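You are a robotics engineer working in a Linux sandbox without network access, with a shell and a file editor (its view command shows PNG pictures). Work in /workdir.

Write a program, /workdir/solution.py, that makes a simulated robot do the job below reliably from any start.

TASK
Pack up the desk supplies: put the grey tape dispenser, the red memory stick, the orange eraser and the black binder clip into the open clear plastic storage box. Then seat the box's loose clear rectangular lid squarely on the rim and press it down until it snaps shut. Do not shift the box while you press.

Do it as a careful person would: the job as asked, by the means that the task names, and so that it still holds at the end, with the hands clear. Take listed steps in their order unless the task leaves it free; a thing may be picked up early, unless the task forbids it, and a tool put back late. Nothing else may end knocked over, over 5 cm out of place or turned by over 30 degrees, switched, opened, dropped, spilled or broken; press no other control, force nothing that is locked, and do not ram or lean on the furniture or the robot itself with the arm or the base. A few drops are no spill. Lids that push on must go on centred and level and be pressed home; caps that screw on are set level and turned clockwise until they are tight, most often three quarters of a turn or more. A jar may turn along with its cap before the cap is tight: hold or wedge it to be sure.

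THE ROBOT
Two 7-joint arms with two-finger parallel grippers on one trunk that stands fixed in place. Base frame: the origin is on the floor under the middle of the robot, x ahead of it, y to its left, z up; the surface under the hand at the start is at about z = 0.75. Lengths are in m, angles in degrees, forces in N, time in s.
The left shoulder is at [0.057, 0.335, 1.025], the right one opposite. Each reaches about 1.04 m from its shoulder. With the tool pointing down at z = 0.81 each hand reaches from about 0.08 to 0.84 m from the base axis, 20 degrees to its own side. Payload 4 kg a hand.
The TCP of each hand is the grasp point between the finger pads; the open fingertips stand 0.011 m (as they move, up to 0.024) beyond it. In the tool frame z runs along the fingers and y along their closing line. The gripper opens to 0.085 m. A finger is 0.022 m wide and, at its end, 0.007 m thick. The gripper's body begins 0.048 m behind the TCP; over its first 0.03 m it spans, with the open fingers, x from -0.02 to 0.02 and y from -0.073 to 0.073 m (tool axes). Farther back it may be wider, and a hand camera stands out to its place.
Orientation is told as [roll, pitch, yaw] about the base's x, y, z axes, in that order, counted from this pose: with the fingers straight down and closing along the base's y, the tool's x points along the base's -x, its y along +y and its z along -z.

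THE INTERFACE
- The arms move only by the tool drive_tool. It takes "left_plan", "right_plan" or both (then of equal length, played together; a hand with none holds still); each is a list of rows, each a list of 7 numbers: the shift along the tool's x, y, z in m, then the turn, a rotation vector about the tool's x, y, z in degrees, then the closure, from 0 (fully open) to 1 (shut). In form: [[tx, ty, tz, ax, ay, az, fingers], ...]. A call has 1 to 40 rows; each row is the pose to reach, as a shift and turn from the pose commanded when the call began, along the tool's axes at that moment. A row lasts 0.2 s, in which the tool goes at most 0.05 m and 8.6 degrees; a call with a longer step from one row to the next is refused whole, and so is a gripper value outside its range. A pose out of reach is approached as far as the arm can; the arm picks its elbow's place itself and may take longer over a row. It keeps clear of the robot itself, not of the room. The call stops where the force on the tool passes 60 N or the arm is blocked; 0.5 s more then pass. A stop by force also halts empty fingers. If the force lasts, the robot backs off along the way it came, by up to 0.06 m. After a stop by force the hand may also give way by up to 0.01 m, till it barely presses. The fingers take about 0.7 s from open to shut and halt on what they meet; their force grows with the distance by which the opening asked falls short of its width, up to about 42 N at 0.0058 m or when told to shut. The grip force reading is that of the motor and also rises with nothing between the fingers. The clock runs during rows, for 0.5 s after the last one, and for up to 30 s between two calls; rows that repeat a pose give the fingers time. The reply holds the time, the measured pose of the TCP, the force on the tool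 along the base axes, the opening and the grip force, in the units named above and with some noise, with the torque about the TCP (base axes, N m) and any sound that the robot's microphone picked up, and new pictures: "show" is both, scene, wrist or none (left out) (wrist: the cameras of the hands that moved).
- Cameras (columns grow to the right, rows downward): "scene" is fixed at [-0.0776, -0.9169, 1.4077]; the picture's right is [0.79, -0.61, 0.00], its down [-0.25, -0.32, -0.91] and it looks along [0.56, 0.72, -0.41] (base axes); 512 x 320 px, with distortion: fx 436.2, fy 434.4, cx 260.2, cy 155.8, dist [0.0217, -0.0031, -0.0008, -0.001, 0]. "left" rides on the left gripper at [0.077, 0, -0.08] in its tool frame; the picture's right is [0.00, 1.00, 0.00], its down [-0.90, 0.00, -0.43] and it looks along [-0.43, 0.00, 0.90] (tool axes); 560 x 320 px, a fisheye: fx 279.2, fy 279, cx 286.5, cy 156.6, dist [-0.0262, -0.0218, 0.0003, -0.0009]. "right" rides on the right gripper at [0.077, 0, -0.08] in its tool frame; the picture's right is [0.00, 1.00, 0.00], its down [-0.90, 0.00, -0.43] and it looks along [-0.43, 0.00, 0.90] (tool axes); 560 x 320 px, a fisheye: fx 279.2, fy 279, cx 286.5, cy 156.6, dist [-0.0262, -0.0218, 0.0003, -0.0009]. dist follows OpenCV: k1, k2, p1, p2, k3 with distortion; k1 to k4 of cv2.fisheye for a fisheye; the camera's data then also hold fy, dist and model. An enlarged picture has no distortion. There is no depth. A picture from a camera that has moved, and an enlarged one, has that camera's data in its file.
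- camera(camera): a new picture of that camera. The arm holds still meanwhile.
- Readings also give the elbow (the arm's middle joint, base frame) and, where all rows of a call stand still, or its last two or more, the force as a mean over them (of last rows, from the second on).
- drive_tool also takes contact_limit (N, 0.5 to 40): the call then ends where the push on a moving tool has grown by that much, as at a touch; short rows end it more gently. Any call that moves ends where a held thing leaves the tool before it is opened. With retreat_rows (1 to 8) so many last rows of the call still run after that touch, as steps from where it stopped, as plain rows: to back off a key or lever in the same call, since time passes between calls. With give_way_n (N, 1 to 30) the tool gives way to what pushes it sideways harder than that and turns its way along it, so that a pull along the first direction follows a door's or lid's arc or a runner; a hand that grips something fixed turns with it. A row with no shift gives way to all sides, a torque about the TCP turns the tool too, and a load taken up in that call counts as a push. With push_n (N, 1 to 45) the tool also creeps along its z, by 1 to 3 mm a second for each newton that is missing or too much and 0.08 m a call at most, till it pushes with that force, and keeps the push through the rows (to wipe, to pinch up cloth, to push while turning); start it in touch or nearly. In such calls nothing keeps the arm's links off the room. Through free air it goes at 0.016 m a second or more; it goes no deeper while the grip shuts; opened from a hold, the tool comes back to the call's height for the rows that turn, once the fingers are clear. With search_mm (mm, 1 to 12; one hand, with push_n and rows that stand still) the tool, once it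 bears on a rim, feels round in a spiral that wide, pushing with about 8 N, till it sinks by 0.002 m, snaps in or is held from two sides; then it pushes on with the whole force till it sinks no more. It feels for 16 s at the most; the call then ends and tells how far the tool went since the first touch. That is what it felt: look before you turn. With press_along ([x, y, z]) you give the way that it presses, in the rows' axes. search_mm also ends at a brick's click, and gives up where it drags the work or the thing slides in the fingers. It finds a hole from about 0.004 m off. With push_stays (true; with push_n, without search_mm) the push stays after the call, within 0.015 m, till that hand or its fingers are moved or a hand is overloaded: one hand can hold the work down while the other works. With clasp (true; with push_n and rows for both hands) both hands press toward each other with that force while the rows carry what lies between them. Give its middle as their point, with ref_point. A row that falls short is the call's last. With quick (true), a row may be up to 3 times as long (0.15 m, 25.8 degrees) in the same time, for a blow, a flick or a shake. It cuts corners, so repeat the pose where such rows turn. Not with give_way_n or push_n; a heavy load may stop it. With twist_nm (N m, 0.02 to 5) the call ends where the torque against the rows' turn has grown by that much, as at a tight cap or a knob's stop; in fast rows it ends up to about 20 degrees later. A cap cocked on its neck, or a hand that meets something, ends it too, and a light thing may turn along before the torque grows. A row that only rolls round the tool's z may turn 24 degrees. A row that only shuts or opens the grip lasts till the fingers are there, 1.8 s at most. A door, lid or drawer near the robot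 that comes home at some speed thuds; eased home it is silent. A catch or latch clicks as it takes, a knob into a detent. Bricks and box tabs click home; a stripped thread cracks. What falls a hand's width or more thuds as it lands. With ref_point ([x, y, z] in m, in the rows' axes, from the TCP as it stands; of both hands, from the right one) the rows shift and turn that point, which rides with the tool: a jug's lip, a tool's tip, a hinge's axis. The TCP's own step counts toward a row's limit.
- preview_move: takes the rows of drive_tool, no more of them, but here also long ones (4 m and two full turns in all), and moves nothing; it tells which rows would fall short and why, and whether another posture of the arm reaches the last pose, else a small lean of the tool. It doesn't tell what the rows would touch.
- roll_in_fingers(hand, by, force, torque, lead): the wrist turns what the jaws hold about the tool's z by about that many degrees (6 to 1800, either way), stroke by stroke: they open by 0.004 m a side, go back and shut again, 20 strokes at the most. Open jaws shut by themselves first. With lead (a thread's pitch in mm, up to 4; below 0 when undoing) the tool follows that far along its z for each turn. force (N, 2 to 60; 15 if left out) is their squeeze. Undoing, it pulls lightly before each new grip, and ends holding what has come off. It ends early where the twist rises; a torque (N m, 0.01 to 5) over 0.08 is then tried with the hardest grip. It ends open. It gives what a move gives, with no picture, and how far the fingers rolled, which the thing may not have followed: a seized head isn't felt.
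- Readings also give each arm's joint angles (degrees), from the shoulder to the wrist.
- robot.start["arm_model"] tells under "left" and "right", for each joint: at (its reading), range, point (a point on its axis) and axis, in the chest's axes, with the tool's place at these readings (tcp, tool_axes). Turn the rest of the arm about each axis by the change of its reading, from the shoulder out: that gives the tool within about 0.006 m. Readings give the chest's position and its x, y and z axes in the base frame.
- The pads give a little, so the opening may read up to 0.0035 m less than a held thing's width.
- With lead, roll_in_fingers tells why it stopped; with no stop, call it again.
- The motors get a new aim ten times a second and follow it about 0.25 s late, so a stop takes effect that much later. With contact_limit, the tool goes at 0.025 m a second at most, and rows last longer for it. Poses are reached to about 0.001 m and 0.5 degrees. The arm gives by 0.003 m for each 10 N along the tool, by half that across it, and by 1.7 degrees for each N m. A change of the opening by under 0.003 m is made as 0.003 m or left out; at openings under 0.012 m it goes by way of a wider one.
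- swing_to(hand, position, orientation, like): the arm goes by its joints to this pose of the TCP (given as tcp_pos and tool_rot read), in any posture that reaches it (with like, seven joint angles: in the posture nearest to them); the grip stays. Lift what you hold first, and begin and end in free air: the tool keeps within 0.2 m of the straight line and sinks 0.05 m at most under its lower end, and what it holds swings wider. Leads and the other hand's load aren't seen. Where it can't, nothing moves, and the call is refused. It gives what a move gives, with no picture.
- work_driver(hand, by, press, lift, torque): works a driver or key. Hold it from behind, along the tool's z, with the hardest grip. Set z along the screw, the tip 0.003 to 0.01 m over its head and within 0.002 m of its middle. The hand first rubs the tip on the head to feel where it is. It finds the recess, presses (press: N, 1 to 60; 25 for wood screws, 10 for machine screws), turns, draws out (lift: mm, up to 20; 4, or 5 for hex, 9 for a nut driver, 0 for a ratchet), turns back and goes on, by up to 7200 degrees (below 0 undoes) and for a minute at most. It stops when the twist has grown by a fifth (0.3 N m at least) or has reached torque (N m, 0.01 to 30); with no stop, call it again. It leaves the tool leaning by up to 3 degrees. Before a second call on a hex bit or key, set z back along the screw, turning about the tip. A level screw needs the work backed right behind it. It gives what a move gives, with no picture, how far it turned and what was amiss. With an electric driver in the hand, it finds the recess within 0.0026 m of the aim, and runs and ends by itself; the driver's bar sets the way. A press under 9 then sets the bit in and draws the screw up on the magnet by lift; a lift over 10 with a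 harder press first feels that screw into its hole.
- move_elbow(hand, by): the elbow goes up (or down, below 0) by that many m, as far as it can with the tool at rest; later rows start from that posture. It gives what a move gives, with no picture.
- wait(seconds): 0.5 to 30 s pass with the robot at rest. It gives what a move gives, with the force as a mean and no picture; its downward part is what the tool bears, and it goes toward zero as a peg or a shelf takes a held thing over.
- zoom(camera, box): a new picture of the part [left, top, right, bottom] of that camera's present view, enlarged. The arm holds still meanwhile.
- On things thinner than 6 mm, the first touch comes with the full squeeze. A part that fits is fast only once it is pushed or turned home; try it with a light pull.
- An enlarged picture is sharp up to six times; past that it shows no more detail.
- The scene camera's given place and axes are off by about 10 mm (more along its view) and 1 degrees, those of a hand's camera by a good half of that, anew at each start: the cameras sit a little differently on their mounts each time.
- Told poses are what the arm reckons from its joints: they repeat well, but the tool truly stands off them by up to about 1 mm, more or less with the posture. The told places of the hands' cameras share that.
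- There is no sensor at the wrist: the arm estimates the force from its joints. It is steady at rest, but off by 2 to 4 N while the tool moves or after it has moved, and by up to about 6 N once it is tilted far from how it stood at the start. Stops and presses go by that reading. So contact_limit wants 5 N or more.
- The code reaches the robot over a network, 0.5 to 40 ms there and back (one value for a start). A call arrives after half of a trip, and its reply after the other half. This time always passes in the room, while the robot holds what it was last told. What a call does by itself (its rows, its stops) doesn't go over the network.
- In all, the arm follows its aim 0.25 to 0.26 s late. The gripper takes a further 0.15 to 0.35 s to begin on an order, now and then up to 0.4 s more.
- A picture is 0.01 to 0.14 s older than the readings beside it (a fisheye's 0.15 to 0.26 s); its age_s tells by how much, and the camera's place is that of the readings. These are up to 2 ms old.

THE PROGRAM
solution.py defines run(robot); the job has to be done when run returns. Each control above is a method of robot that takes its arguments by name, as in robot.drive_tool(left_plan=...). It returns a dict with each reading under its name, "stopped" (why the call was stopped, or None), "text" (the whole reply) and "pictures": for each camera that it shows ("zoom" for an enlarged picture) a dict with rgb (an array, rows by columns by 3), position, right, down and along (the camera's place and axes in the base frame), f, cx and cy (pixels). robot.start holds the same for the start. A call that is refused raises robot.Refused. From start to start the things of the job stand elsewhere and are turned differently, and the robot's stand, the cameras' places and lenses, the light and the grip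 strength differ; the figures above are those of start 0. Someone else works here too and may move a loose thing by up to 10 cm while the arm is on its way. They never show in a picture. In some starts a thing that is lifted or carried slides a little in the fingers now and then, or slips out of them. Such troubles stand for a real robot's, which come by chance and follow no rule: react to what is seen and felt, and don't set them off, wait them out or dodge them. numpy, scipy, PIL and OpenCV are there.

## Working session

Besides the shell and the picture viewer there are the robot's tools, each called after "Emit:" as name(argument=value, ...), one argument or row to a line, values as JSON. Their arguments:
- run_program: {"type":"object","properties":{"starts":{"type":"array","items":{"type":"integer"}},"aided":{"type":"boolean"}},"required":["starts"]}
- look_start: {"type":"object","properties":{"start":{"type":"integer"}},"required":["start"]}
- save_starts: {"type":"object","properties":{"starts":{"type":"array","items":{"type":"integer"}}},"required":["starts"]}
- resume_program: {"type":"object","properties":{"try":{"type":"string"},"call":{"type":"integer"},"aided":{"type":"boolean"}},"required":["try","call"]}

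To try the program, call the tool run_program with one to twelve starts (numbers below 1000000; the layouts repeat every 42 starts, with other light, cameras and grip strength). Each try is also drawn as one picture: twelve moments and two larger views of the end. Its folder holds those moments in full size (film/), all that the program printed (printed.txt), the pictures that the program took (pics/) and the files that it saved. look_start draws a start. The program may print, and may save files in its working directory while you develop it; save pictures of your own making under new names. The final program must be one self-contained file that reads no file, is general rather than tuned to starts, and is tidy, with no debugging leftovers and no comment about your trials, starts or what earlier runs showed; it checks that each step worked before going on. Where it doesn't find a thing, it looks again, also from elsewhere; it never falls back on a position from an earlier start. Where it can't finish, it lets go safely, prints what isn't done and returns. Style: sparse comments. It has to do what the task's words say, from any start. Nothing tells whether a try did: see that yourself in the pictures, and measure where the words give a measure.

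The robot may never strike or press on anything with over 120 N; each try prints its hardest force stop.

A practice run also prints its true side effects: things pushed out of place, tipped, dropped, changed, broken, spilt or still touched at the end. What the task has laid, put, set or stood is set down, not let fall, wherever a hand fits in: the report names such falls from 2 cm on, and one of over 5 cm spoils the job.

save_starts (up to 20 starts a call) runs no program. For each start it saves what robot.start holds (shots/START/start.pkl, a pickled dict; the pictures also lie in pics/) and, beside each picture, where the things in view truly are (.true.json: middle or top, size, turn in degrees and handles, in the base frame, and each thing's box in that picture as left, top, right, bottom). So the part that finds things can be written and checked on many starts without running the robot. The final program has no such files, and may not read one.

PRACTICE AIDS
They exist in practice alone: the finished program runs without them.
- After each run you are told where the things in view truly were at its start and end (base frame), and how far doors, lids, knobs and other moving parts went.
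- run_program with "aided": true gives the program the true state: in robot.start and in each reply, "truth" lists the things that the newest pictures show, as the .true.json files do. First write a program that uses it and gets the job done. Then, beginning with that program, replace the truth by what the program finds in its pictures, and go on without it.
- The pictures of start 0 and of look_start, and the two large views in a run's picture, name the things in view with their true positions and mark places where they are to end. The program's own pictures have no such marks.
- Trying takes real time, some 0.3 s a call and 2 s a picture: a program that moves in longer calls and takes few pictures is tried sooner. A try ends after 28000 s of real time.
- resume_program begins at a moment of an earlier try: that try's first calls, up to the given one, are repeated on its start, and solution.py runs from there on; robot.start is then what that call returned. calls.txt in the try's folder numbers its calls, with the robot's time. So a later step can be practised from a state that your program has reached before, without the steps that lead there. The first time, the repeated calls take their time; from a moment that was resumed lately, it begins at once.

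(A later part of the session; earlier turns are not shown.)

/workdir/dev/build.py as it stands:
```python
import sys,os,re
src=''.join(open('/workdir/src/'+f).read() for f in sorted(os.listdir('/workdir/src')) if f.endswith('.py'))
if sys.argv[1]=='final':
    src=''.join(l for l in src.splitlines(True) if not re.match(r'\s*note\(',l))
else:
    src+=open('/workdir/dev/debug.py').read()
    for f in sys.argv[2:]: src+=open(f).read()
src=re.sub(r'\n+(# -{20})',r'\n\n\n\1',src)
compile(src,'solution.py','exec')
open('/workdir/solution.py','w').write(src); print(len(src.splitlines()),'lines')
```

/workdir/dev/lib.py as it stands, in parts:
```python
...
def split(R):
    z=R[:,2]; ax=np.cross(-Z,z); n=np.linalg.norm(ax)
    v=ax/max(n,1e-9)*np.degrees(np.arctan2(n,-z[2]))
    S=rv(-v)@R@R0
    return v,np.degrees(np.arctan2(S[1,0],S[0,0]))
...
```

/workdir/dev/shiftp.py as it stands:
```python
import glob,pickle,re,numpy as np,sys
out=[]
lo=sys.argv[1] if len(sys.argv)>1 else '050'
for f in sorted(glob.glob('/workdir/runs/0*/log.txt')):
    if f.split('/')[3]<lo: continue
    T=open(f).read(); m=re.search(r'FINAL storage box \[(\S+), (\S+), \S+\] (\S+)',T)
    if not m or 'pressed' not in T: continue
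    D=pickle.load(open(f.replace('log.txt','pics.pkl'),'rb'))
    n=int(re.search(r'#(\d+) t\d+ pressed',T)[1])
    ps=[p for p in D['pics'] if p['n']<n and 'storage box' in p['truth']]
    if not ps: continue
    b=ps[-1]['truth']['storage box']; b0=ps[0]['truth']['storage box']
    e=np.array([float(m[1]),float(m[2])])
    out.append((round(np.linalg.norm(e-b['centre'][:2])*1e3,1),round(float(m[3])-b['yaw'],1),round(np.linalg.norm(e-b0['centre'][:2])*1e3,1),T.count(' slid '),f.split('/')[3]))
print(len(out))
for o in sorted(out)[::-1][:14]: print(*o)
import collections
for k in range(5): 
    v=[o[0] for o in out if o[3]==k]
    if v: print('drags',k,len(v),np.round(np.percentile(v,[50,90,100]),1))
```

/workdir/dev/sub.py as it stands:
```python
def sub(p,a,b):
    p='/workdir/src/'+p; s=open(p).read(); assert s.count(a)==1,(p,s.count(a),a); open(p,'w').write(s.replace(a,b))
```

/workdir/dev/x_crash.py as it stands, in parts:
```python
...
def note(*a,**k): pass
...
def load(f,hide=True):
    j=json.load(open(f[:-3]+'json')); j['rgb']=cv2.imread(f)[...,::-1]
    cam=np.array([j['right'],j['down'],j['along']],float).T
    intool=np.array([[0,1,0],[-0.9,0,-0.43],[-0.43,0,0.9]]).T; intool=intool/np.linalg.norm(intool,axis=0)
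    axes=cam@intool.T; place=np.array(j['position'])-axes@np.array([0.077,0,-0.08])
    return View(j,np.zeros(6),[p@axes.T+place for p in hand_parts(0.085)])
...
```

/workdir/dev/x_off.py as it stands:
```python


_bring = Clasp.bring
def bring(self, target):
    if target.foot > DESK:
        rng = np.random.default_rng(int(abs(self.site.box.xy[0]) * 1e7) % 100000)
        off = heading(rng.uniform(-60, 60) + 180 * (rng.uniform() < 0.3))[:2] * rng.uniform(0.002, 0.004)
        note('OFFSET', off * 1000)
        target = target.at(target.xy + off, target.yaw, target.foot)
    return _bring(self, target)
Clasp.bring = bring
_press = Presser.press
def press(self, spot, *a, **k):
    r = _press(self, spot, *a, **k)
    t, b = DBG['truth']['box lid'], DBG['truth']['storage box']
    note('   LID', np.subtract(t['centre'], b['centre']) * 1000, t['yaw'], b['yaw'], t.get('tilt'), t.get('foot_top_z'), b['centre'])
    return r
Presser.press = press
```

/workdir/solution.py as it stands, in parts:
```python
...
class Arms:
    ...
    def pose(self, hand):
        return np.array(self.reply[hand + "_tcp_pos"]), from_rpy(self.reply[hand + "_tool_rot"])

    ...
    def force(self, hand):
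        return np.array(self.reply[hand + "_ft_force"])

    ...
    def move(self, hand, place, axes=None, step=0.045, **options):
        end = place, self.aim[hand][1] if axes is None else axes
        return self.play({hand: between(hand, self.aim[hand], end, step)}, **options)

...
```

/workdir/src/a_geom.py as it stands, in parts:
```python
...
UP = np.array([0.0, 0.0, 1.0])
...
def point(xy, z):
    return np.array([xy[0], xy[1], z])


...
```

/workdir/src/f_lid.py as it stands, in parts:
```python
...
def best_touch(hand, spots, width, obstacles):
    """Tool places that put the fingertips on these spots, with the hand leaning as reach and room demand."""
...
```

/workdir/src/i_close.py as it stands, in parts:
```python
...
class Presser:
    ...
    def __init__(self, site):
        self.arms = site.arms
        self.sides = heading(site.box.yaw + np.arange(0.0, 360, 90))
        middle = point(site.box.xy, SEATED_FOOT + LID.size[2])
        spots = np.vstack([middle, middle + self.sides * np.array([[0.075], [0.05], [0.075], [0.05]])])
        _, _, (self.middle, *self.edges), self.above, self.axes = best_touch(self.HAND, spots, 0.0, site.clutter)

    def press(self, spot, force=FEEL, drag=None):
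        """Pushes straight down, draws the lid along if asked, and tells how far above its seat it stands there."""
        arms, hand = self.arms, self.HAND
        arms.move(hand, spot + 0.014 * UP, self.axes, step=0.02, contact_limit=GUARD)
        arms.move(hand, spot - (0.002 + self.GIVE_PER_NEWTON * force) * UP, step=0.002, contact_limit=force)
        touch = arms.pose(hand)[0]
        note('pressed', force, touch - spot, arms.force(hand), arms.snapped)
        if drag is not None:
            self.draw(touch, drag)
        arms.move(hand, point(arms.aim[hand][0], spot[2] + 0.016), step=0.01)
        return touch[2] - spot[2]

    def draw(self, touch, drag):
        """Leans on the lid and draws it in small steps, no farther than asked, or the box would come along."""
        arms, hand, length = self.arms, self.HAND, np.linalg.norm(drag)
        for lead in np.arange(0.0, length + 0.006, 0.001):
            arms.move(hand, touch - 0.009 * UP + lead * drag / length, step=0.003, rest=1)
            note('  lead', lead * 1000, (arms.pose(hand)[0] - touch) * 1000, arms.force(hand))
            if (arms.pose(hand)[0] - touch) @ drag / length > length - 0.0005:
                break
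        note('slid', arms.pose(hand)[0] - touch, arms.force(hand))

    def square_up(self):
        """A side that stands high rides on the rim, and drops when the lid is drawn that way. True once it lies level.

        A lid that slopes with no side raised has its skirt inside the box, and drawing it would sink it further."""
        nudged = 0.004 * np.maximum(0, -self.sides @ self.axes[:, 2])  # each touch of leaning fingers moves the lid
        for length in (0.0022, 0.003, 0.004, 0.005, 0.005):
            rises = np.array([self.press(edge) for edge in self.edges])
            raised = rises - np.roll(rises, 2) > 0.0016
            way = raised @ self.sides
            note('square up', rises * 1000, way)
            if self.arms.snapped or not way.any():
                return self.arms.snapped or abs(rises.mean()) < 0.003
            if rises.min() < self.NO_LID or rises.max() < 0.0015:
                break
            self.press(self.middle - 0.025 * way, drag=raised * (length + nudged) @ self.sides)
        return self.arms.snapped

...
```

Emit:
run_program(
  starts=[5599,604361,796698,421255,504634],
  aided=true,
)

```text
start 5599: the program ran to its end; ended at 501 s after 214 calls; force stops 0; side effects: none; picture: runs/094_start5599/film.png
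truly, at the start (base frame, m): tape dispenser middle [0.497, -0.207, 0.786], turned -74.0 degrees; storage box middle [0.748, -0.036, 0.801], turned 93.0 degrees; memory stick middle [0.702, 0.354, 0.755], turned 109.0 degrees; eraser middle [0.594, 0.037, 0.756], turned -16.0 degrees; binder clip middle [0.653, 0.177, 0.758], turned 107.0 degrees
truly, at the end (base frame, m): tape dispenser middle [0.711, -0.063, 0.79], turned -85.0 degrees; storage box middle [0.747, -0.034, 0.801], turned 95.0 degrees; memory stick middle [0.773, 0.016, 0.759], turned -26.0 degrees; eraser middle [0.779, -0.055, 0.76], turned 9.0 degrees; binder clip middle [0.783, -0.112, 0.762], turned 105.0 degrees; clear report folder cover flap middle [0.643, -0.626, 0.754], turned to -0.0 degrees (shut 0.0, open 180.0); report folder middle [0.643, -0.627, 0.753], turned 90.0 degrees; display headset middle [0.795, 0.634, 0.792], turned -60.0 degrees; display book cover flap middle [0.667, -0.763, 0.768], turned to -0.0 degrees (shut 0.0, open 180.0); display book middle [0.668, -0.762, 0.764], turned -162.0 degrees
truly, parts that move: clear report folder cover flap turns from 0 (shut) to 180 (open) degrees: -0 at the start, -0 to -0 on the way, -0 at the end; display book cover flap turns from 0 (shut) to 180 (open) degrees: -0 at the start, -0 to -0 on the way, -0 at the end; stapler arm turns from -22 (shut) to 0 (open) degrees: -22 at the start, -22 to -22 on the way, -22 at the end; clip box lid turns from 0 (shut) to 150 (open) degrees: -0 at the start, -0 to -0 on the way, -0 at the end
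The box is packed and shut.
calls 214 pics 48 cpu 46

start 604361: the program ran to its end; ended at 368 s after 157 calls; force stops 0; side effects: none; picture: runs/094_start604361/film.png
truly, at the start (base frame, m): tape dispenser middle [0.664, -0.442, 0.786], turned -179.0 degrees; storage box middle [0.671, -0.053, 0.801], turned 69.0 degrees; memory stick middle [0.554, 0.32, 0.755], turned 101.0 degrees; eraser middle [0.525, -0.244, 0.756], turned -65.0 degrees; binder clip middle [0.618, 0.177, 0.758], turned 125.0 degrees
truly, at the end (base frame, m): tape dispenser middle [0.629, -0.062, 0.79], turned -111.0 degrees; storage box middle [0.671, -0.052, 0.801], turned 69.0 degrees; memory stick middle [0.729, -0.006, 0.759], turned -104.0 degrees; eraser middle [0.697, -0.08, 0.76], turned 159.0 degrees; binder clip middle [0.722, -0.038, 0.769], turned 64.0 degrees; clear report folder cover flap middle [0.643, -0.626, 0.754], turned to -0.0 degrees (shut 0.0, open 180.0); report folder middle [0.643, -0.627, 0.753], turned 90.0 degrees; display headset middle [0.795, 0.634, 0.792], turned -60.0 degrees; display book cover flap middle [0.666, -0.763, 0.768], turned to -0.0 degrees (shut 0.0, open 180.0); display book middle [0.668, -0.762, 0.764], turned -162.0 degrees
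truly, parts that move: clear report folder cover flap turns from 0 (shut) to 180 (open) degrees: -0 at the start, -0 to -0 on the way, -0 at the end; display book cover flap turns from 0 (shut) to 180 (open) degrees: -0 at the start, -0 to -0 on the way, -0 at the end; stapler arm turns from -22 (shut) to 0 (open) degrees: -22 at the start, -22 to -22 on the way, -22 at the end; clip box lid turns from 0 (shut) to 150 (open) degrees: -0 at the start, -0 to -0 on the way, -0 at the end; left cable flap turns from 0 (shut) to 100 (open) degrees: -0 at the start, -0 to -0 on the way, -0 at the end
The box is packed and shut.
calls 157 pics 43 cpu 36

start 796698: the program ran to its end; ended at 426 s after 187 calls; force stops 0; side effects: none; picture: runs/094_start796698/film.png
truly, at the start (base frame, m): tape dispenser middle [0.507, -0.267, 0.786], turned 55.0 degrees; storage box middle [0.768, -0.091, 0.801], turned -104.0 degrees; memory stick middle [0.518, 0.179, 0.755], turned 144.0 degrees; eraser middle [0.588, -0.011, 0.756], turned 78.0 degrees; binder clip middle [0.578, 0.447, 0.758], turned -168.0 degrees
truly, at the end (base frame, m): tape dispenser middle [0.728, -0.104, 0.79], turned 78.0 degrees; storage box middle [0.769, -0.093, 0.801], turned -104.0 degrees; memory stick middle [0.816, -0.035, 0.759], turned -146.0 degrees; eraser middle [0.789, -0.134, 0.76], turned -13.0 degrees; binder clip middle [0.804, -0.085, 0.762], turned 75.0 degrees; clear report folder cover flap middle [0.643, -0.676, 0.754], turned to -0.0 degrees (shut 0.0, open 180.0); report folder middle [0.643, -0.677, 0.753], turned 90.0 degrees; display headset middle [0.795, 0.584, 0.792], turned -60.0 degrees; display book cover flap middle [0.666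, -0.813, 0.768], turned to -0.0 degrees (shut 0.0, open 180.0); display book middle [0.668, -0.812, 0.764], turned -162.0 degrees
truly, parts that move: clear report folder cover flap turns from 0 (shut) to 180 (open) degrees: -0 at the start, -0 to -0 on the way, -0 at the end; display book cover flap turns from 0 (shut) to 180 (open) degrees: -0 at the start, -0 to -0 on the way, -0 at the end; stapler arm turns from -22 (shut) to 0 (open) degrees: -22 at the start, -22 to -22 on the way, -22 at the end; clip box lid turns from 0 (shut) to 150 (open) degrees: -0 at the start, -0 to -0 on the way, -0 at the end; left cable flap turns from 0 (shut) to 100 (open) degrees: -0 at the start, -0 to -0 on the way, -0 at the end
The box is packed and shut.
calls 187 pics 42 cpu 36

start 421255: the program ran to its end; ended at 527 s after 215 calls; force stops 0; side effects: none; picture: runs/094_start421255/film.png
truly, at the start (base frame, m): tape dispenser middle [0.529, -0.268, 0.786], turned 76.0 degrees; storage box middle [0.762, 0.023, 0.801], turned 23.0 degrees; memory stick middle [0.533, 0.156, 0.755], turned -77.0 degrees; eraser middle [0.599, 0.042, 0.756], turned -81.0 degrees; binder clip middle [0.695, 0.391, 0.758], turned 91.0 degrees
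truly, at the end (base frame, m): tape dispenser middle [0.757, -0.019, 0.79], turned -157.0 degrees; storage box middle [0.764, 0.023, 0.801], turned 23.0 degrees; memory stick middle [0.825, 0.081, 0.759], turned -77.0 degrees; eraser middle [0.761, 0.056, 0.76], turned 19.0 degrees; clear report folder cover flap middle [0.643, -0.626, 0.754], turned to -0.0 degrees (shut 0.0, open 180.0); report folder middle [0.643, -0.627, 0.753], turned 90.0 degrees; display headset middle [0.795, 0.634, 0.792], turned -60.0 degrees; display book cover flap middle [0.666, -0.763, 0.768], turned to -0.0 degrees (shut 0.0, open 180.0); display book middle [0.668, -0.762, 0.764], turned -162.0 degrees
truly, parts that move: clear report folder cover flap turns from 0 (shut) to 180 (open) degrees: -0 at the start, -0 to -0 on the way, -0 at the end; display book cover flap turns from 0 (shut) to 180 (open) degrees: -0 at the start, -0 to -0 on the way, -0 at the end; stapler arm turns from -22 (shut) to 0 (open) degrees: -22 at the start, -22 to -22 on the way, -22 at the end; clip box lid turns from 0 (shut) to 150 (open) degrees: -0 at the start, -0 to -0 on the way, -0 at the end; left cable flap turns from 0 (shut) to 100 (open) degrees: -0 at the start, -0 to -0 on the way, -0 at the end
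The box is packed and shut.
calls 215 pics 45 cpu 45

start 504634: the program ran to its end; ended at 527 s after 231 calls; force stops 0; side effects: none; picture: runs/094_start504634/film.png
truly, at the start (base frame, m): tape dispenser middle [0.686, -0.383, 0.786], turned -35.0 degrees; storage box middle [0.79, -0.05, 0.801], turned 41.0 degrees; memory stick middle [0.618, 0.122, 0.755], turned 2.0 degrees; eraser middle [0.556, -0.078, 0.756], turned 114.0 degrees; binder clip middle [0.595, 0.231, 0.758], turned 125.0 degrees
truly, at the end (base frame, m): tape dispenser middle [0.755, -0.037, 0.79], turned 42.0 degrees; storage box middle [0.795, -0.049, 0.801], turned 41.0 degrees; memory stick middle [0.866, -0.012, 0.759], turned 116.0 degrees; eraser middle [0.812, -0.088, 0.76], turned 48.0 degrees; binder clip middle [0.853, -0.039, 0.766], turned 27.0 degrees; clear report folder cover flap middle [0.693, -0.676, 0.754], turned to -0.0 degrees (shut 0.0, open 180.0); report folder middle [0.693, -0.677, 0.753], turned 90.0 degrees; display headset middle [0.845, 0.584, 0.792], turned -60.0 degrees
truly, parts that move: clear report folder cover flap turns from 0 (shut) to 180 (open) degrees: -0 at the start, -0 to -0 on the way, -0 at the end; stapler arm turns from -22 (shut) to 0 (open) degrees: -22 at the start, -22 to -22 on the way, -22 at the end; clip box lid turns from 0 (shut) to 150 (open) degrees: -0 at the start, -0 to -0 on the way, -0 at the end; display book cover flap turns from 0 (shut) to 180 (open) degrees: -0 at the start, -0 to -0 on the way, -0 at the end; left cable flap turns from 0 (shut) to 100 (open) degrees: -0 at the start, -0 to -0 on the way, -0 at the end
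The box is packed and shut.
calls 231 pics 48 cpu 38
```

```bash
cd /workdir && cp final_v6.py solution.py; python dev/shiftp.py 094; for d in runs/094_*; do echo == $d; grep -E 'OFFSET|square up|slid ' $d/log.txt | cut -c1-120; grep -m1 ' LID ' $d/log.txt; grep ' LID ' $d/log.txt | tail -1; done
```

```text
5
5.0 0.0 5.1 2 094_start504634
2.0 0.0 2.0 1 094_start421255
1.4 0.0 2.2 1 094_start5599
1.0 0.0 2.2 1 094_start796698
1.0 0.0 1.0 0 094_start604361
drags 0 1 [1. 1. 1.]
drags 1 3 [1.4 1.9 2. ]
drags 2 1 [5. 5. 5.]
== runs/094_start421255
#163 t413 OFFSET [3.69 0.513]
#187 t469 square up [-0.292 2.11 4.51 2.21] [-0.921 -0.39 0]
#197 t483 slid [-0.0045 -0.0013 0.0001] [2.2 2.2 7.2]
#210 t514 square up [-0.292 -0.0918 -0.192 0.00816] [0 0 0]
#175 t440    LID [4 1 52] -157 23 2 [0.844, 0.862] [0.762, 0.023, 0.801]
#213 t522    LID [-1 0 50] -157 23 0 [0.846, 0.856] [0.764, 0.023, 0.801]
== runs/094_start504634
#160 t373 OFFSET [-2.76 2.1]
#184 t428 square up [5.34 2.24 2.54 5.54] [1.41 -0.0845 0]
#191 t439 slid [0.0031 0.001 -0.0021] [-7.1 0.6 8.9]
#204 t470 square up [1.84 -0.363 1.84 4.44] [0.664 -0.748 0]
#213 t483 slid [0.0031 -0.0006 -0.0003] [-6.9 3.2 9.6]
#226 t515 square up [-0.363 -0.163 -0.063 -0.263] [0 0 0]
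#172 t399    LID [-4 2 54] -139 41 3 [0.844, 0.866] [0.79, -0.049, 0.801]
#229 t523    LID [0 0 50] -139 41 0 [0.846, 0.856] [0.795, -0.049, 0.801]
== runs/094_start5599
#161 t387 OFFSET [1.9 -1.57]
#185 t442 square up [5.86 5.66 3.16 3.16] [-1.09 0.905 0]
#196 t456 slid [-0.0061 0.0031 -0.0051] [0.5 -2.2 4.2]
#209 t488 square up [-1.34 -0.94 -1.34 -1.14] [0 0 0]
#173 t414    LID [3 -3 55] -85 95 3 [0.844, 0.869] [0.746, -0.035, 0.801]
#212 t496    LID [0 0 49] -85 95 0 [0.845, 0.855] [0.747, -0.034, 0.801]
== runs/094_start604361
#140 t332 OFFSET [-1.71 2.78]
#152 t359    LID [0 0 50] -111 69 0 [0.846, 0.856] [0.671, -0.052, 0.801]
#155 t364    LID [0 0 50] -111 69 0 [0.846, 0.856] [0.671, -0.052, 0.801]
== runs/094_start796698
#136 t319 OFFSET [2.9 1.21]
#160 t372 square up [3.16 5.66 5.86 3.16] [-1.21 -0.736 0]
#169 t383 slid [-0.0046 -0.0018 -0.0017] [0.8 0.6 8.8]
#182 t414 square up [-0.14 -0.14 -0.24 -0.0402] [0 0 0]
#148 t344    LID [3 1 55] -104 -104 3 [0.844, 0.869] [0.768, -0.093, 0.801]
#185 t422    LID [0 0 50] -104 -104 0 [0.846, 0.856] [0.769, -0.093, 0.801]
```

```bash
cd /workdir && cat > dev/x_bias.py <<'E'
import glob,re,pickle,sys,numpy as np
from scipy.spatial.transform import Rotation as R
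np.set_printoptions(precision=2,suppress=True)
vec=lambda s:np.array([float(x) for x in s.split()])
for d in sorted(g for p in sys.argv[1:] for g in glob.glob(f'runs/{p}_*')):
    J={j[0]:j for j in pickle.load(open(d+'/joints.pkl','rb'))}
    L=open(d+'/log.txt').read().splitlines()
    for i,l in enumerate(L):
        if 'lead 0.0000' in l:
            n=int(l.split()[0][1:]); p=[x for x in L[:i] if ' pressed ' in x][-1]
            f0=vec(re.findall(r'\[(.*?)\]',p)[1]); s,f=map(vec,re.findall(r'\[(.*?)\]',l))
            z=R.from_euler('xyz',J[n][3][1],degrees=True).apply([0,0,-1]); h=z[:2]/max(np.linalg.norm(z[:2]),1e-6)
            df=f-f0
            print(d[5:],'z',z,'normal %.1f along-lean %.1f across %.1f'%(df[2],df[:2]@h,h[0]*df[1]-h[1]*df[0]),'moved',s)
E
python dev/x_bias.py 092 093 094; grep -n "def best_touch" -A28 src/*.py | cut -d- -f3- | head -50; grep -n "^def point\|^def heading" -A4 src/a_geom.py
```

```text
092_start504634 z [ 0.47  0.18 -0.86] normal 7.8 along-lean -3.8 across -0.5 moved [ 0.1  0.1 -0.5]
093_start105953 z [ 0.48  0.17 -0.86] normal 8.4 along-lean -4.2 across -0.3 moved [ 0.4  0.3 -0.5]
093_start154918 z [ 0.48  0.16 -0.86] normal 7.8 along-lean -1.7 across -0.3 moved [-0.4  0.1 -0.4]
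093_start154918 z [ 0.48  0.16 -0.86] normal 8.0 along-lean -2.3 across 0.0 moved [ 0.   0.1 -0.5]
093_start315200 z [ 0.19  0.09 -0.98] normal 9.7 along-lean -3.2 across -0.3 moved [ 0.2  0.2 -0.5]
093_start315200 z [ 0.2   0.09 -0.98] normal 7.8 along-lean -0.3 across -0.7 moved [ 0.4  0.  -1.1]
093_start421255 z [ 0.54  0.12 -0.84] normal 7.9 along-lean -2.4 across -1.0 moved [ 0.5  0.4 -0.4]
093_start498645 z [ 0.19  0.09 -0.98] normal 13.4 along-lean -4.1 across -0.6 moved [ 0.4  0.6 -0.7]
093_start498645 z [ 0.19  0.09 -0.98] normal 13.8 along-lean -4.1 across -0.5 moved [ 0.1  0.1 -0.5]
093_start5599 z [ 0.33  0.14 -0.93] normal 9.1 along-lean -2.7 across -0.9 moved [-0.7  0.4 -0.4]
093_start5599 z [ 0.33  0.14 -0.93] normal 5.6 along-lean -0.4 across 1.4 moved [ 0.1  0.1 -2.2]
093_start5599 z [ 0.34  0.14 -0.93] normal 7.9 along-lean -2.3 across -0.5 moved [ 0.5  0.2 -0.4]
093_start5599 z [ 0.34  0.14 -0.93] normal 6.4 along-lean -2.6 across 0.3 moved [ 0.2  0.  -0.4]
093_start604361 z [ 0.2   0.09 -0.98] normal 9.3 along-lean -1.4 across -0.3 moved [ 0.6  0.6 -0.2]
093_start796698 z [ 0.35  0.12 -0.93] normal 9.0 along-lean -3.3 across -0.2 moved [ 0.2  0.  -0.4]
094_start421255 z [ 0.54  0.12 -0.83] normal 7.4 along-lean -1.7 across -0.6 moved [ 0.6  0.4 -0.2]
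094_start504634 z [ 0.47  0.19 -0.86] normal 7.2 along-lean -2.2 across 0.0 moved [ 0.7  0.4 -1.3]
094_start504634 z [ 0.47  0.18 -0.86] normal 8.3 along-lean -3.6 across -0.2 moved [ 0.2  0.1 -0.5]
094_start5599 z [ 0.33  0.14 -0.93] normal 9.3 along-lean -1.1 across 0.4 moved [ 0.1  0.2 -0.4]
094_start796698 z [ 0.35  0.13 -0.93] normal 8.1 along-lean -2.1 across 0.6 moved [ 0.3  0.3 -0.3]
src/f_lid.py:84:def best_touch(hand, spots, width, obstacles):
    """Tool places that put the fingertips on these spots, with the hand leaning as reach and room demand."""
    leans, swerves = (v.ravel() for v in np.meshgrid(LEANS, np.arange(-30.0, 31.0, 15.0)))
    toward = bearing(spots[0] - SHOULDER[hand]) + swerves
    axes = attitude(toward, leans, toward)
    places = spots[:, None] - axes @ (-PAD_HALF_WIDTH, 0, fingertip(width))
    raised = places + UP * max(TRAVEL_FLOOR - spots[0, 2], 0.03)
    margin = reach_margin(hand, np.vstack([places, raised]), axes, STRETCH).min(0)
    hopeful = margin > -0.015
    points = posed(hand_points(width), np.zeros((hopeful.sum(), 3)), axes[hopeful]) + places[:, hopeful, None]
    for thing in obstacles:
        margin[hopeful] = np.minimum(margin[hopeful], thing.gap(points).min((0, 2)) - 0.008)
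    best = (np.minimum(margin, 0.015) - 0.0002 * abs(leans - 12) - 0.0001 * abs(swerves)).argmax()
    return Touch(margin[best], hand, places[:, best], raised[0, best], axes[best])


def best_slide(lid, shift, obstacles):
    start = point(lid.xy, lid.top)
    spots = np.linspace(start, start + shift, int(np.linalg.norm(shift) / 0.03) + 2)
    touches = [best_touch(hand, spots, FULL_OPENING, obstacles) for hand in HANDS]
    return max(touches, key=lambda touch: min(touch.margin, 0.012) + 0.01 * SIDE[touch.hand] * lid.xy[1])


def plan_lid(lid, box, clutter, front_edge, failed):
    """The lid's next pose on its way to the rim and the clasp that takes it there (None: slide it).

    Where no clasp suits both the lid's place and the rim, it is slid or set down turned first."""
    obstacles, seat = [box] + clutter, lid.at(box.xy, box.yaw, SEATED_FOOT)
    at_seat = clasp_margins(seat, np.zeros((1, 3)), clutter, failed)[0]
41:def heading(angle):
42-    a = np.radians(angle)
43-    return np.stack([np.cos(a), np.sin(a), np.zeros_like(a)], -1)
44-
45-
--
50:def point(xy, z):
51-    return np.array([xy[0], xy[1], z])
52-
53-
54-def leaning(lean, toward):
```

```bash
cd /workdir && cp -r src src_bak094 && PYTHONPATH=dev python - <<'E'
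from sub import sub
sub('i_close.py','''self.above, self.axes = best_touch(self.HAND, spots, 0.0, site.clutter)
''','''self.above, self.axes = best_touch(self.HAND, spots, 0.0, site.clutter)
        # Leaning fingers also shove the way they point; a push slanted against that bears straight down.
        self.lean = point(self.axes[:, 2], 0.0)
        self.down = -UP - 0.55 * self.lean
''')
sub('i_close.py','''        """Pushes straight down, draws the lid along if asked,''','''        """Pushes down, draws the lid along if asked,''')
sub('i_close.py','spot + 0.014 * UP, self.axes','spot - 0.014 * self.down, self.axes')
sub('i_close.py','spot - (0.002 + self.GIVE_PER_NEWTON * force) * UP,','spot + (0.002 + self.GIVE_PER_NEWTON * force) * self.down,')
sub('i_close.py','touch - 0.009 * UP + lead','touch + 0.009 * self.down + lead')
sub('i_close.py','''        nudged = 0.004 * np.maximum(0, -self.sides @ self.axes[:, 2])  # each touch of leaning fingers moves the lid
''','''        against_lean = 0.003 * np.maximum(0, -self.sides @ self.lean)
''')
sub('i_close.py','(length + nudged)','(length + against_lean)')
E
python dev/build.py dev dev/x_off.py
```

```text
1816 lines
```

Emit:
run_program(
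  starts=[504634,421255,5599,105953],
  aided=true,
)

```text
start 504634: the program ran to its end; ended at 637 s after 290 calls; force stops 0; side effects: none; picture: runs/095_start504634/film.png
truly, at the start (base frame, m): tape dispenser middle [0.686, -0.383, 0.786], turned -35.0 degrees; storage box middle [0.79, -0.05, 0.801], turned 41.0 degrees; memory stick middle [0.618, 0.122, 0.755], turned 2.0 degrees; eraser middle [0.556, -0.078, 0.756], turned 114.0 degrees; binder clip middle [0.595, 0.231, 0.758], turned 125.0 degrees
truly, at the end (base frame, m): tape dispenser middle [0.748, -0.036, 0.79], turned 42.0 degrees; storage box middle [0.789, -0.05, 0.801], turned 41.0 degrees; memory stick middle [0.868, -0.025, 0.759], turned -2.0 degrees; eraser middle [0.821, -0.061, 0.76], turned -48.0 degrees; binder clip middle [0.787, -0.1, 0.762], turned 42.0 degrees; clear report folder cover flap middle [0.693, -0.676, 0.754], turned to -0.0 degrees (shut 0.0, open 180.0); report folder middle [0.693, -0.677, 0.753], turned 90.0 degrees; display headset middle [0.845, 0.584, 0.792], turned -60.0 degrees
truly, parts that move: clear report folder cover flap turns from 0 (shut) to 180 (open) degrees: -0 at the start, -0 to -0 on the way, -0 at the end; stapler arm turns from -22 (shut) to 0 (open) degrees: -22 at the start, -22 to -22 on the way, -22 at the end; clip box lid turns from 0 (shut) to 150 (open) degrees: -0 at the start, -0 to -0 on the way, -0 at the end; display book cover flap turns from 0 (shut) to 180 (open) degrees: -0 at the start, -0 to -0 on the way, -0 at the end; left cable flap turns from 0 (shut) to 100 (open) degrees: -0 at the start, -0 to -0 on the way, -0 at the end
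The box is packed and shut.
calls 290 pics 50 cpu 39

start 421255: the program ran to its end; ended at 441 s after 183 calls; force stops 0; side effects: none; picture: runs/095_start421255/film.png
truly, at the start (base frame, m): tape dispenser middle [0.529, -0.268, 0.786], turned 76.0 degrees; storage box middle [0.762, 0.023, 0.801], turned 23.0 degrees; memory stick middle [0.533, 0.156, 0.755], turned -77.0 degrees; eraser middle [0.599, 0.042, 0.756], turned -81.0 degrees; binder clip middle [0.695, 0.391, 0.758], turned 91.0 degrees
truly, at the end (base frame, m): tape dispenser middle [0.752, -0.021, 0.79], turned -157.0 degrees; storage box middle [0.761, 0.022, 0.801], turned 23.0 degrees; memory stick middle [0.816, 0.079, 0.759], turned -81.0 degrees; eraser middle [0.743, 0.058, 0.76], turned 24.0 degrees; binder clip middle [0.791, 0.068, 0.766], turned 27.0 degrees; clear report folder cover flap middle [0.643, -0.626, 0.754], turned to -0.0 degrees (shut 0.0, open 180.0); report folder middle [0.643, -0.627, 0.753], turned 90.0 degrees; display headset middle [0.795, 0.634, 0.792], turned -60.0 degrees; display book cover flap middle [0.666, -0.763, 0.768], turned to -0.0 degrees (shut 0.0, open 180.0); display book middle [0.668, -0.762, 0.764], turned -162.0 degrees
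truly, parts that move: clear report folder cover flap turns from 0 (shut) to 180 (open) degrees: -0 at the start, -0 to -0 on the way, -0 at the end; display book cover flap turns from 0 (shut) to 180 (open) degrees: -0 at the start, -0 to -0 on the way, -0 at the end; stapler arm turns from -22 (shut) to 0 (open) degrees: -22 at the start, -22 to -22 on the way, -22 at the end; clip box lid turns from 0 (shut) to 150 (open) degrees: -0 at the start, -0 to -0 on the way, -0 at the end; left cable flap turns from 0 (shut) to 100 (open) degrees: -0 at the start, -0 to -0 on the way, -0 at the end
The box is packed and shut.
calls 183 pics 45 cpu 38

start 5599: the program ran to its end; ended at 466 s after 199 calls; force stops 0; side effects: none; picture: runs/095_start5599/film.png
truly, at the start (base frame, m): tape dispenser middle [0.497, -0.207, 0.786], turned -74.0 degrees; storage box middle [0.748, -0.036, 0.801], turned 93.0 degrees; memory stick middle [0.702, 0.354, 0.755], turned 109.0 degrees; eraser middle [0.594, 0.037, 0.756], turned -16.0 degrees; binder clip middle [0.653, 0.177, 0.758], turned 107.0 degrees
truly, at the end (base frame, m): tape dispenser middle [0.709, -0.059, 0.79], turned 93.0 degrees; storage box middle [0.747, -0.039, 0.801], turned 93.0 degrees; memory stick middle [0.783, 0.028, 0.759], turned -72.0 degrees; eraser middle [0.775, -0.035, 0.76], turned 1.0 degrees; binder clip middle [0.785, -0.096, 0.762], turned 97.0 degrees; clear report folder cover flap middle [0.643, -0.626, 0.754], turned to -0.0 degrees (shut 0.0, open 180.0); report folder middle [0.643, -0.627, 0.753], turned 90.0 degrees; display headset middle [0.795, 0.634, 0.792], turned -60.0 degrees; display book cover flap middle [0.667, -0.763, 0.768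], turned to -0.0 degrees (shut 0.0, open 180.0); display book middle [0.668, -0.762, 0.764], turned -162.0 degrees
truly, parts that move: clear report folder cover flap turns from 0 (shut) to 180 (open) degrees: -0 at the start, -0 to -0 on the way, -0 at the end; display book cover flap turns from 0 (shut) to 180 (open) degrees: -0 at the start, -0 to -0 on the way, -0 at the end; stapler arm turns from -22 (shut) to 0 (open) degrees: -22 at the start, -22 to -22 on the way, -22 at the end; clip box lid turns from 0 (shut) to 150 (open) degrees: -0 at the start, -0 to -0 on the way, -0 at the end
The box is packed and shut.
calls 199 pics 45 cpu 40

start 105953: the program ran to its end; ended at 446 s after 185 calls; force stops 0; side effects: none; picture: runs/095_start105953/film.png
truly, at the start (base frame, m): tape dispenser middle [0.652, -0.303, 0.786], turned 20.0 degrees; storage box middle [0.79, -0.07, 0.801], turned -175.0 degrees; memory stick middle [0.561, 0.136, 0.755], turned -70.0 degrees; eraser middle [0.631, -0.186, 0.756], turned 73.0 degrees; binder clip middle [0.557, 0.345, 0.758], turned -42.0 degrees
truly, at the end (base frame, m): tape dispenser middle [0.771, -0.11, 0.79], turned 4.0 degrees; storage box middle [0.79, -0.07, 0.801], turned -176.0 degrees; memory stick middle [0.865, -0.04, 0.759], turned -91.0 degrees; eraser middle [0.81, -0.039, 0.765], turned 96.0 degrees; binder clip middle [0.777, -0.042, 0.762], turned 9.0 degrees; clear report folder cover flap middle [0.643, -0.676, 0.754], turned to -0.0 degrees (shut 0.0, open 180.0); report folder middle [0.643, -0.677, 0.753], turned 90.0 degrees; display headset middle [0.795, 0.584, 0.792], turned -60.0 degrees; display book cover flap middle [0.666, -0.813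, 0.768], turned to -0.0 degrees (shut 0.0, open 180.0); display book middle [0.668, -0.812, 0.764], turned -162.0 degrees
truly, parts that move: clear report folder cover flap turns from 0 (shut) to 180 (open) degrees: -0 at the start, -0 to -0 on the way, -0 at the end; display book cover flap turns from 0 (shut) to 180 (open) degrees: -0 at the start, -0 to -0 on the way, -0 at the end; stapler arm turns from -22 (shut) to 0 (open) degrees: -22 at the start, -22 to -22 on the way, -22 at the end; clip box lid turns from 0 (shut) to 150 (open) degrees: -0 at the start, -0 to -0 on the way, -0 at the end; left cable flap turns from 0 (shut) to 100 (open) degrees: -0 at the start, -0 to -0 on the way, -0 at the end
The box is packed and shut.
calls 185 pics 46 cpu 47
```

```bash
cd /workdir && cp final_v6.py solution.py; python dev/shiftp.py 095; python dev/x_bias.py 095; for d in runs/095_*; do echo == $d; grep -E 'OFFSET|square up|slid |pressed (20|38)' $d/log.txt | cut -c1-120; grep ' LID ' $d/log.txt | sed -E 's/.*LID (\[[^]]*\]).*(\[[^]]*\])$/\1\2/' | uniq | tr '\n' ' '; echo; done
```

```text
4
2.0 0.0 1.4 0 095_start421255
1.0 0.0 1.0 4 095_start504634
0.0 0.0 3.2 1 095_start5599
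0.0 0.0 0.0 0 095_start105953
drags 0 2 [1.  1.8 2. ]
drags 1 1 [0. 0. 0.]
drags 4 1 [1. 1. 1.]
095_start504634 z [ 0.48  0.18 -0.86] normal 8.5 along-lean 0.5 across -0.5 moved [ 0.   0.  -0.5]
095_start504634 z [ 0.47  0.19 -0.86] normal 7.8 along-lean 1.3 across 0.6 moved [ 0.   0.1 -0.4]
095_start504634 z [ 0.47  0.18 -0.86] normal 7.5 along-lean -0.0 across -0.1 moved [ 0.   0.1 -0.5]
095_start504634 z [ 0.47  0.18 -0.87] normal 8.1 along-lean -0.3 across -0.2 moved [-0.1  0.1 -0.3]
095_start5599 z [ 0.34  0.15 -0.93] normal 7.1 along-lean 0.1 across -0.6 moved [-0.1  0.2 -0.3]
== runs/095_start105953
#156 t375 OFFSET [1.75 -2.24]
#180 t433 square up [-0.463 -0.263 -0.263 -0.363] [0 0 0]
#182 t440 pressed 20 [-0.000573 -8.33e-05 -0.000163] [1.1 1.3 2.1] True
[-1 -2 53][0.79, -0.07, 0.801] [0 0 50][0.79, -0.07, 0.801] 
== runs/095_start421255
#154 t370 OFFSET [2.28 -1.93]
#178 t428 square up [3.11 5.01 -0.0918 -0.192] [0.53 1.31 0]
#180 t434 pressed 20 [-0.000122 -0.000416 -0.000792] [3.3 0.6 19.6] True
[1 -1 53][0.763, 0.022, 0.801] [0 -1 53][0.763, 0.022, 0.801] [0 0 50][0.763, 0.022, 0.801] [-1 0 50][0.761, 0.022, 0.801] 
== runs/095_start504634
#171 t392 OFFSET [-2.62 1.56]
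#195 t446 square up [5.54 2.84 2.94 5.54] [1.41 -0.0924 0]
#203 t458 slid [0.003 0.0007 -0.0003] [-5.9 0.9 11.1]
#216 t489 square up [5.64 2.94 2.94 5.54] [1.41 -0.0924 0]
#225 t503 slid [0.0039 0.0005 -0.0002] [-6.7 0.8 10.3]
#238 t533 square up [5.74 2.94 3.14 5.64] [1.41 -0.0924 0]
#249 t548 slid [0.0058 0.0011 -0.001] [-7 1.9 9.8]
#262 t579 square up [5.94 3.44 0.537 2.34] [0.752 0.659 0]
#272 t592 slid [0.0039 0.0024 0.0001] [-7.6 -2.2 11.8]
#285 t625 square up [-0.163 -0.063 -0.263 -0.163] [0 0 0]
#287 t632 pressed 20 [-0.000217 0.000492 -0.000863] [-2.6 1.6 18.6] True
[-5 2 55][0.79, -0.05, 0.801] [-6 2 55][0.79, -0.05, 0.801] [-7 2 55][0.79, -0.05, 0.801] [-7 1 55][0.79, -0.05, 0.801] [-5 1 55][0.79, -0.05, 0.801] [-6 1 55][0.79, -0.05, 0.801] [-7 1 55][0.79, -0.05, 0.801] [-5 0 55][0.791, -0.05, 0.801] [-5 -1 55][0.791, -0.05, 0.801] [-6 -1 55][0.791, -0.05, 0.801] [0 -1 54][0.791, -0.05, 0.801] [-1 -1 53][0.791, -0.05, 0.801] [-1 -2 53][0.791, -0.05, 0.801] [1 0 53][0.792, -0.049, 0.801] [0 0 50][0.792, -0.049, 0.801] [0 -1 50][0.789, -0.05, 0.801] 
== runs/095_start5599
#149 t356 OFFSET [1.77 1.87]
#173 t412 square up [2.16 4.66 2.16 -0.0402] [-0.999 -0.0512 0]
#181 t422 slid [-0.0047 -0.0006 -0.0017] [-1.6 -2.2 9.1]
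#194 t454 square up [-0.0402 -0.24 -0.14 -0.14] [0 0 0]
#196 t461 pressed 20 [-0.000216 -0.000931 5.98e-05] [0.6 -1.5 1.9] True
[3 0 52][0.747, -0.039, 0.801] [3 1 52][0.747, -0.039, 0.801] [4 1 52][0.747, -0.039, 0.801] [4 0 52][0.747, -0.039, 0.801] [-1 -1 50][0.747, -0.039, 0.801] [-1 0 50][0.747, -0.039, 0.801] 
```

```bash
cd /workdir && rm -rf src && cp -r src_bak094 src && PYTHONPATH=dev python - <<'E'
from sub import sub
sub('i_close.py','''self.above, self.axes = best_touch(self.HAND, spots, 0.0, site.clutter)
''','''self.above, self.axes = best_touch(self.HAND, spots, 0.0, site.clutter)
        self.lean = point(self.axes[:, 2], 0.0)
''')
sub('i_close.py','''        """Leans on the lid and draws it in small steps, no farther than asked, or the box would come along."""
        arms, hand, length = self.arms, self.HAND, np.linalg.norm(drag)
''','''        """Bears on the lid and draws it in small steps, no farther than asked, or the box would come along."""
        arms, hand, length = self.arms, self.HAND, np.linalg.norm(drag)
        push = -0.009 * UP - 0.005 * self.lean  # leaning fingers also shove the way they point
''')
sub('i_close.py','touch - 0.009 * UP + lead','touch + push + lead')
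sub('i_close.py','''        note('slid', arms.pose(hand)[0] - touch, arms.force(hand))
''','''        note('slid', arms.pose(hand)[0] - touch, arms.force(hand))
        arms.move(hand, arms.aim[hand][0] - push, step=0.005)
''')
sub('i_close.py','''        nudged = 0.004 * np.maximum(0, -self.sides @ self.axes[:, 2])  # each touch of leaning fingers moves the lid
        for length in (0.0022, 0.003, 0.004, 0.005, 0.005):''','''        nudged = 0.004 * np.maximum(0, -self.sides @ self.lean)
        for length in (0.0022, 0.003, 0.004, 0.005, 0.005, 0.005):''')
E
python dev/build.py final && cp solution.py final_v7.py && diff final_v6.py final_v7.py; python -m pyflakes solution.py 2>&1 | head; python - <<'E'
import glob,random,re
used={int(re.search(r'start(\d+)',d)[1]) for d in glob.glob('/workdir/runs/*_start*')}|{int(d.split('/')[-1]) for d in glob.glob('/workdir/shots/*') if d.split('/')[-1].isdigit()}
random.seed(9601); lay=list(range(42)); random.shuffle(lay)
out=[]
for l in lay:
    s=random.randrange(100,23000)*42+l
    assert s not in used
    out.append(s)
print(out[:12]); print(out[12:24]); print(out[24:36])
E
```

```text
1706 lines
1600a1601
>         self.lean = point(self.axes[:, 2], 0.0)
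1609,1610c1610
<             arms.move(hand, touch - 0.009 * UP, step=0.003)
<             arms.move(hand, touch - 0.009 * UP + drag, step=0.001, rest=1)
---
>             self.draw(touch, drag)
1613a1614,1623
>     def draw(self, touch, drag):
>         """Bears on the lid and draws it in small steps, no farther than asked, or the box would come along."""
>         arms, hand, length = self.arms, self.HAND, np.linalg.norm(drag)
>         push = -0.009 * UP - 0.005 * self.lean  # leaning fingers also shove the way they point
>         for lead in np.arange(0.0, length + 0.006, 0.001):
>             arms.move(hand, touch + push + lead * drag / length, step=0.003, rest=1)
>             if (arms.pose(hand)[0] - touch) @ drag / length > length - 0.0005:
>                 break
>         arms.move(hand, arms.aim[hand][0] - push, step=0.005)
> 
1618c1628,1629
<         for _ in range(4):
---
>         nudged = 0.004 * np.maximum(0, -self.sides @ self.lean)
>         for length in (0.0022, 0.003, 0.004, 0.005, 0.005, 0.005):
1620c1631,1632
<             way = (rises - np.roll(rises, 2) > 0.0016) @ self.sides
---
>             raised = rises - np.roll(rises, 2) > 0.0016
>             way = raised @ self.sides
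1625c1637
<             self.press(self.middle - 0.025 * way, drag=0.006 * way)
---
>             self.press(self.middle - 0.025 * way, drag=raised * (length + nudged) @ self.sides)
python3.13: No module named pyflakes
[665862, 521722, 799723, 533245, 423986, 572463, 112621, 805607, 871170, 515255, 49958, 881050]
[461437, 250551, 87221, 566849, 475094, 143308, 380572, 841519, 283743, 283977, 611228, 901850]
[818846, 403025, 482020, 419989, 350921, 179952, 210093, 477243, 649343, 915702, 884898, 862828]
```

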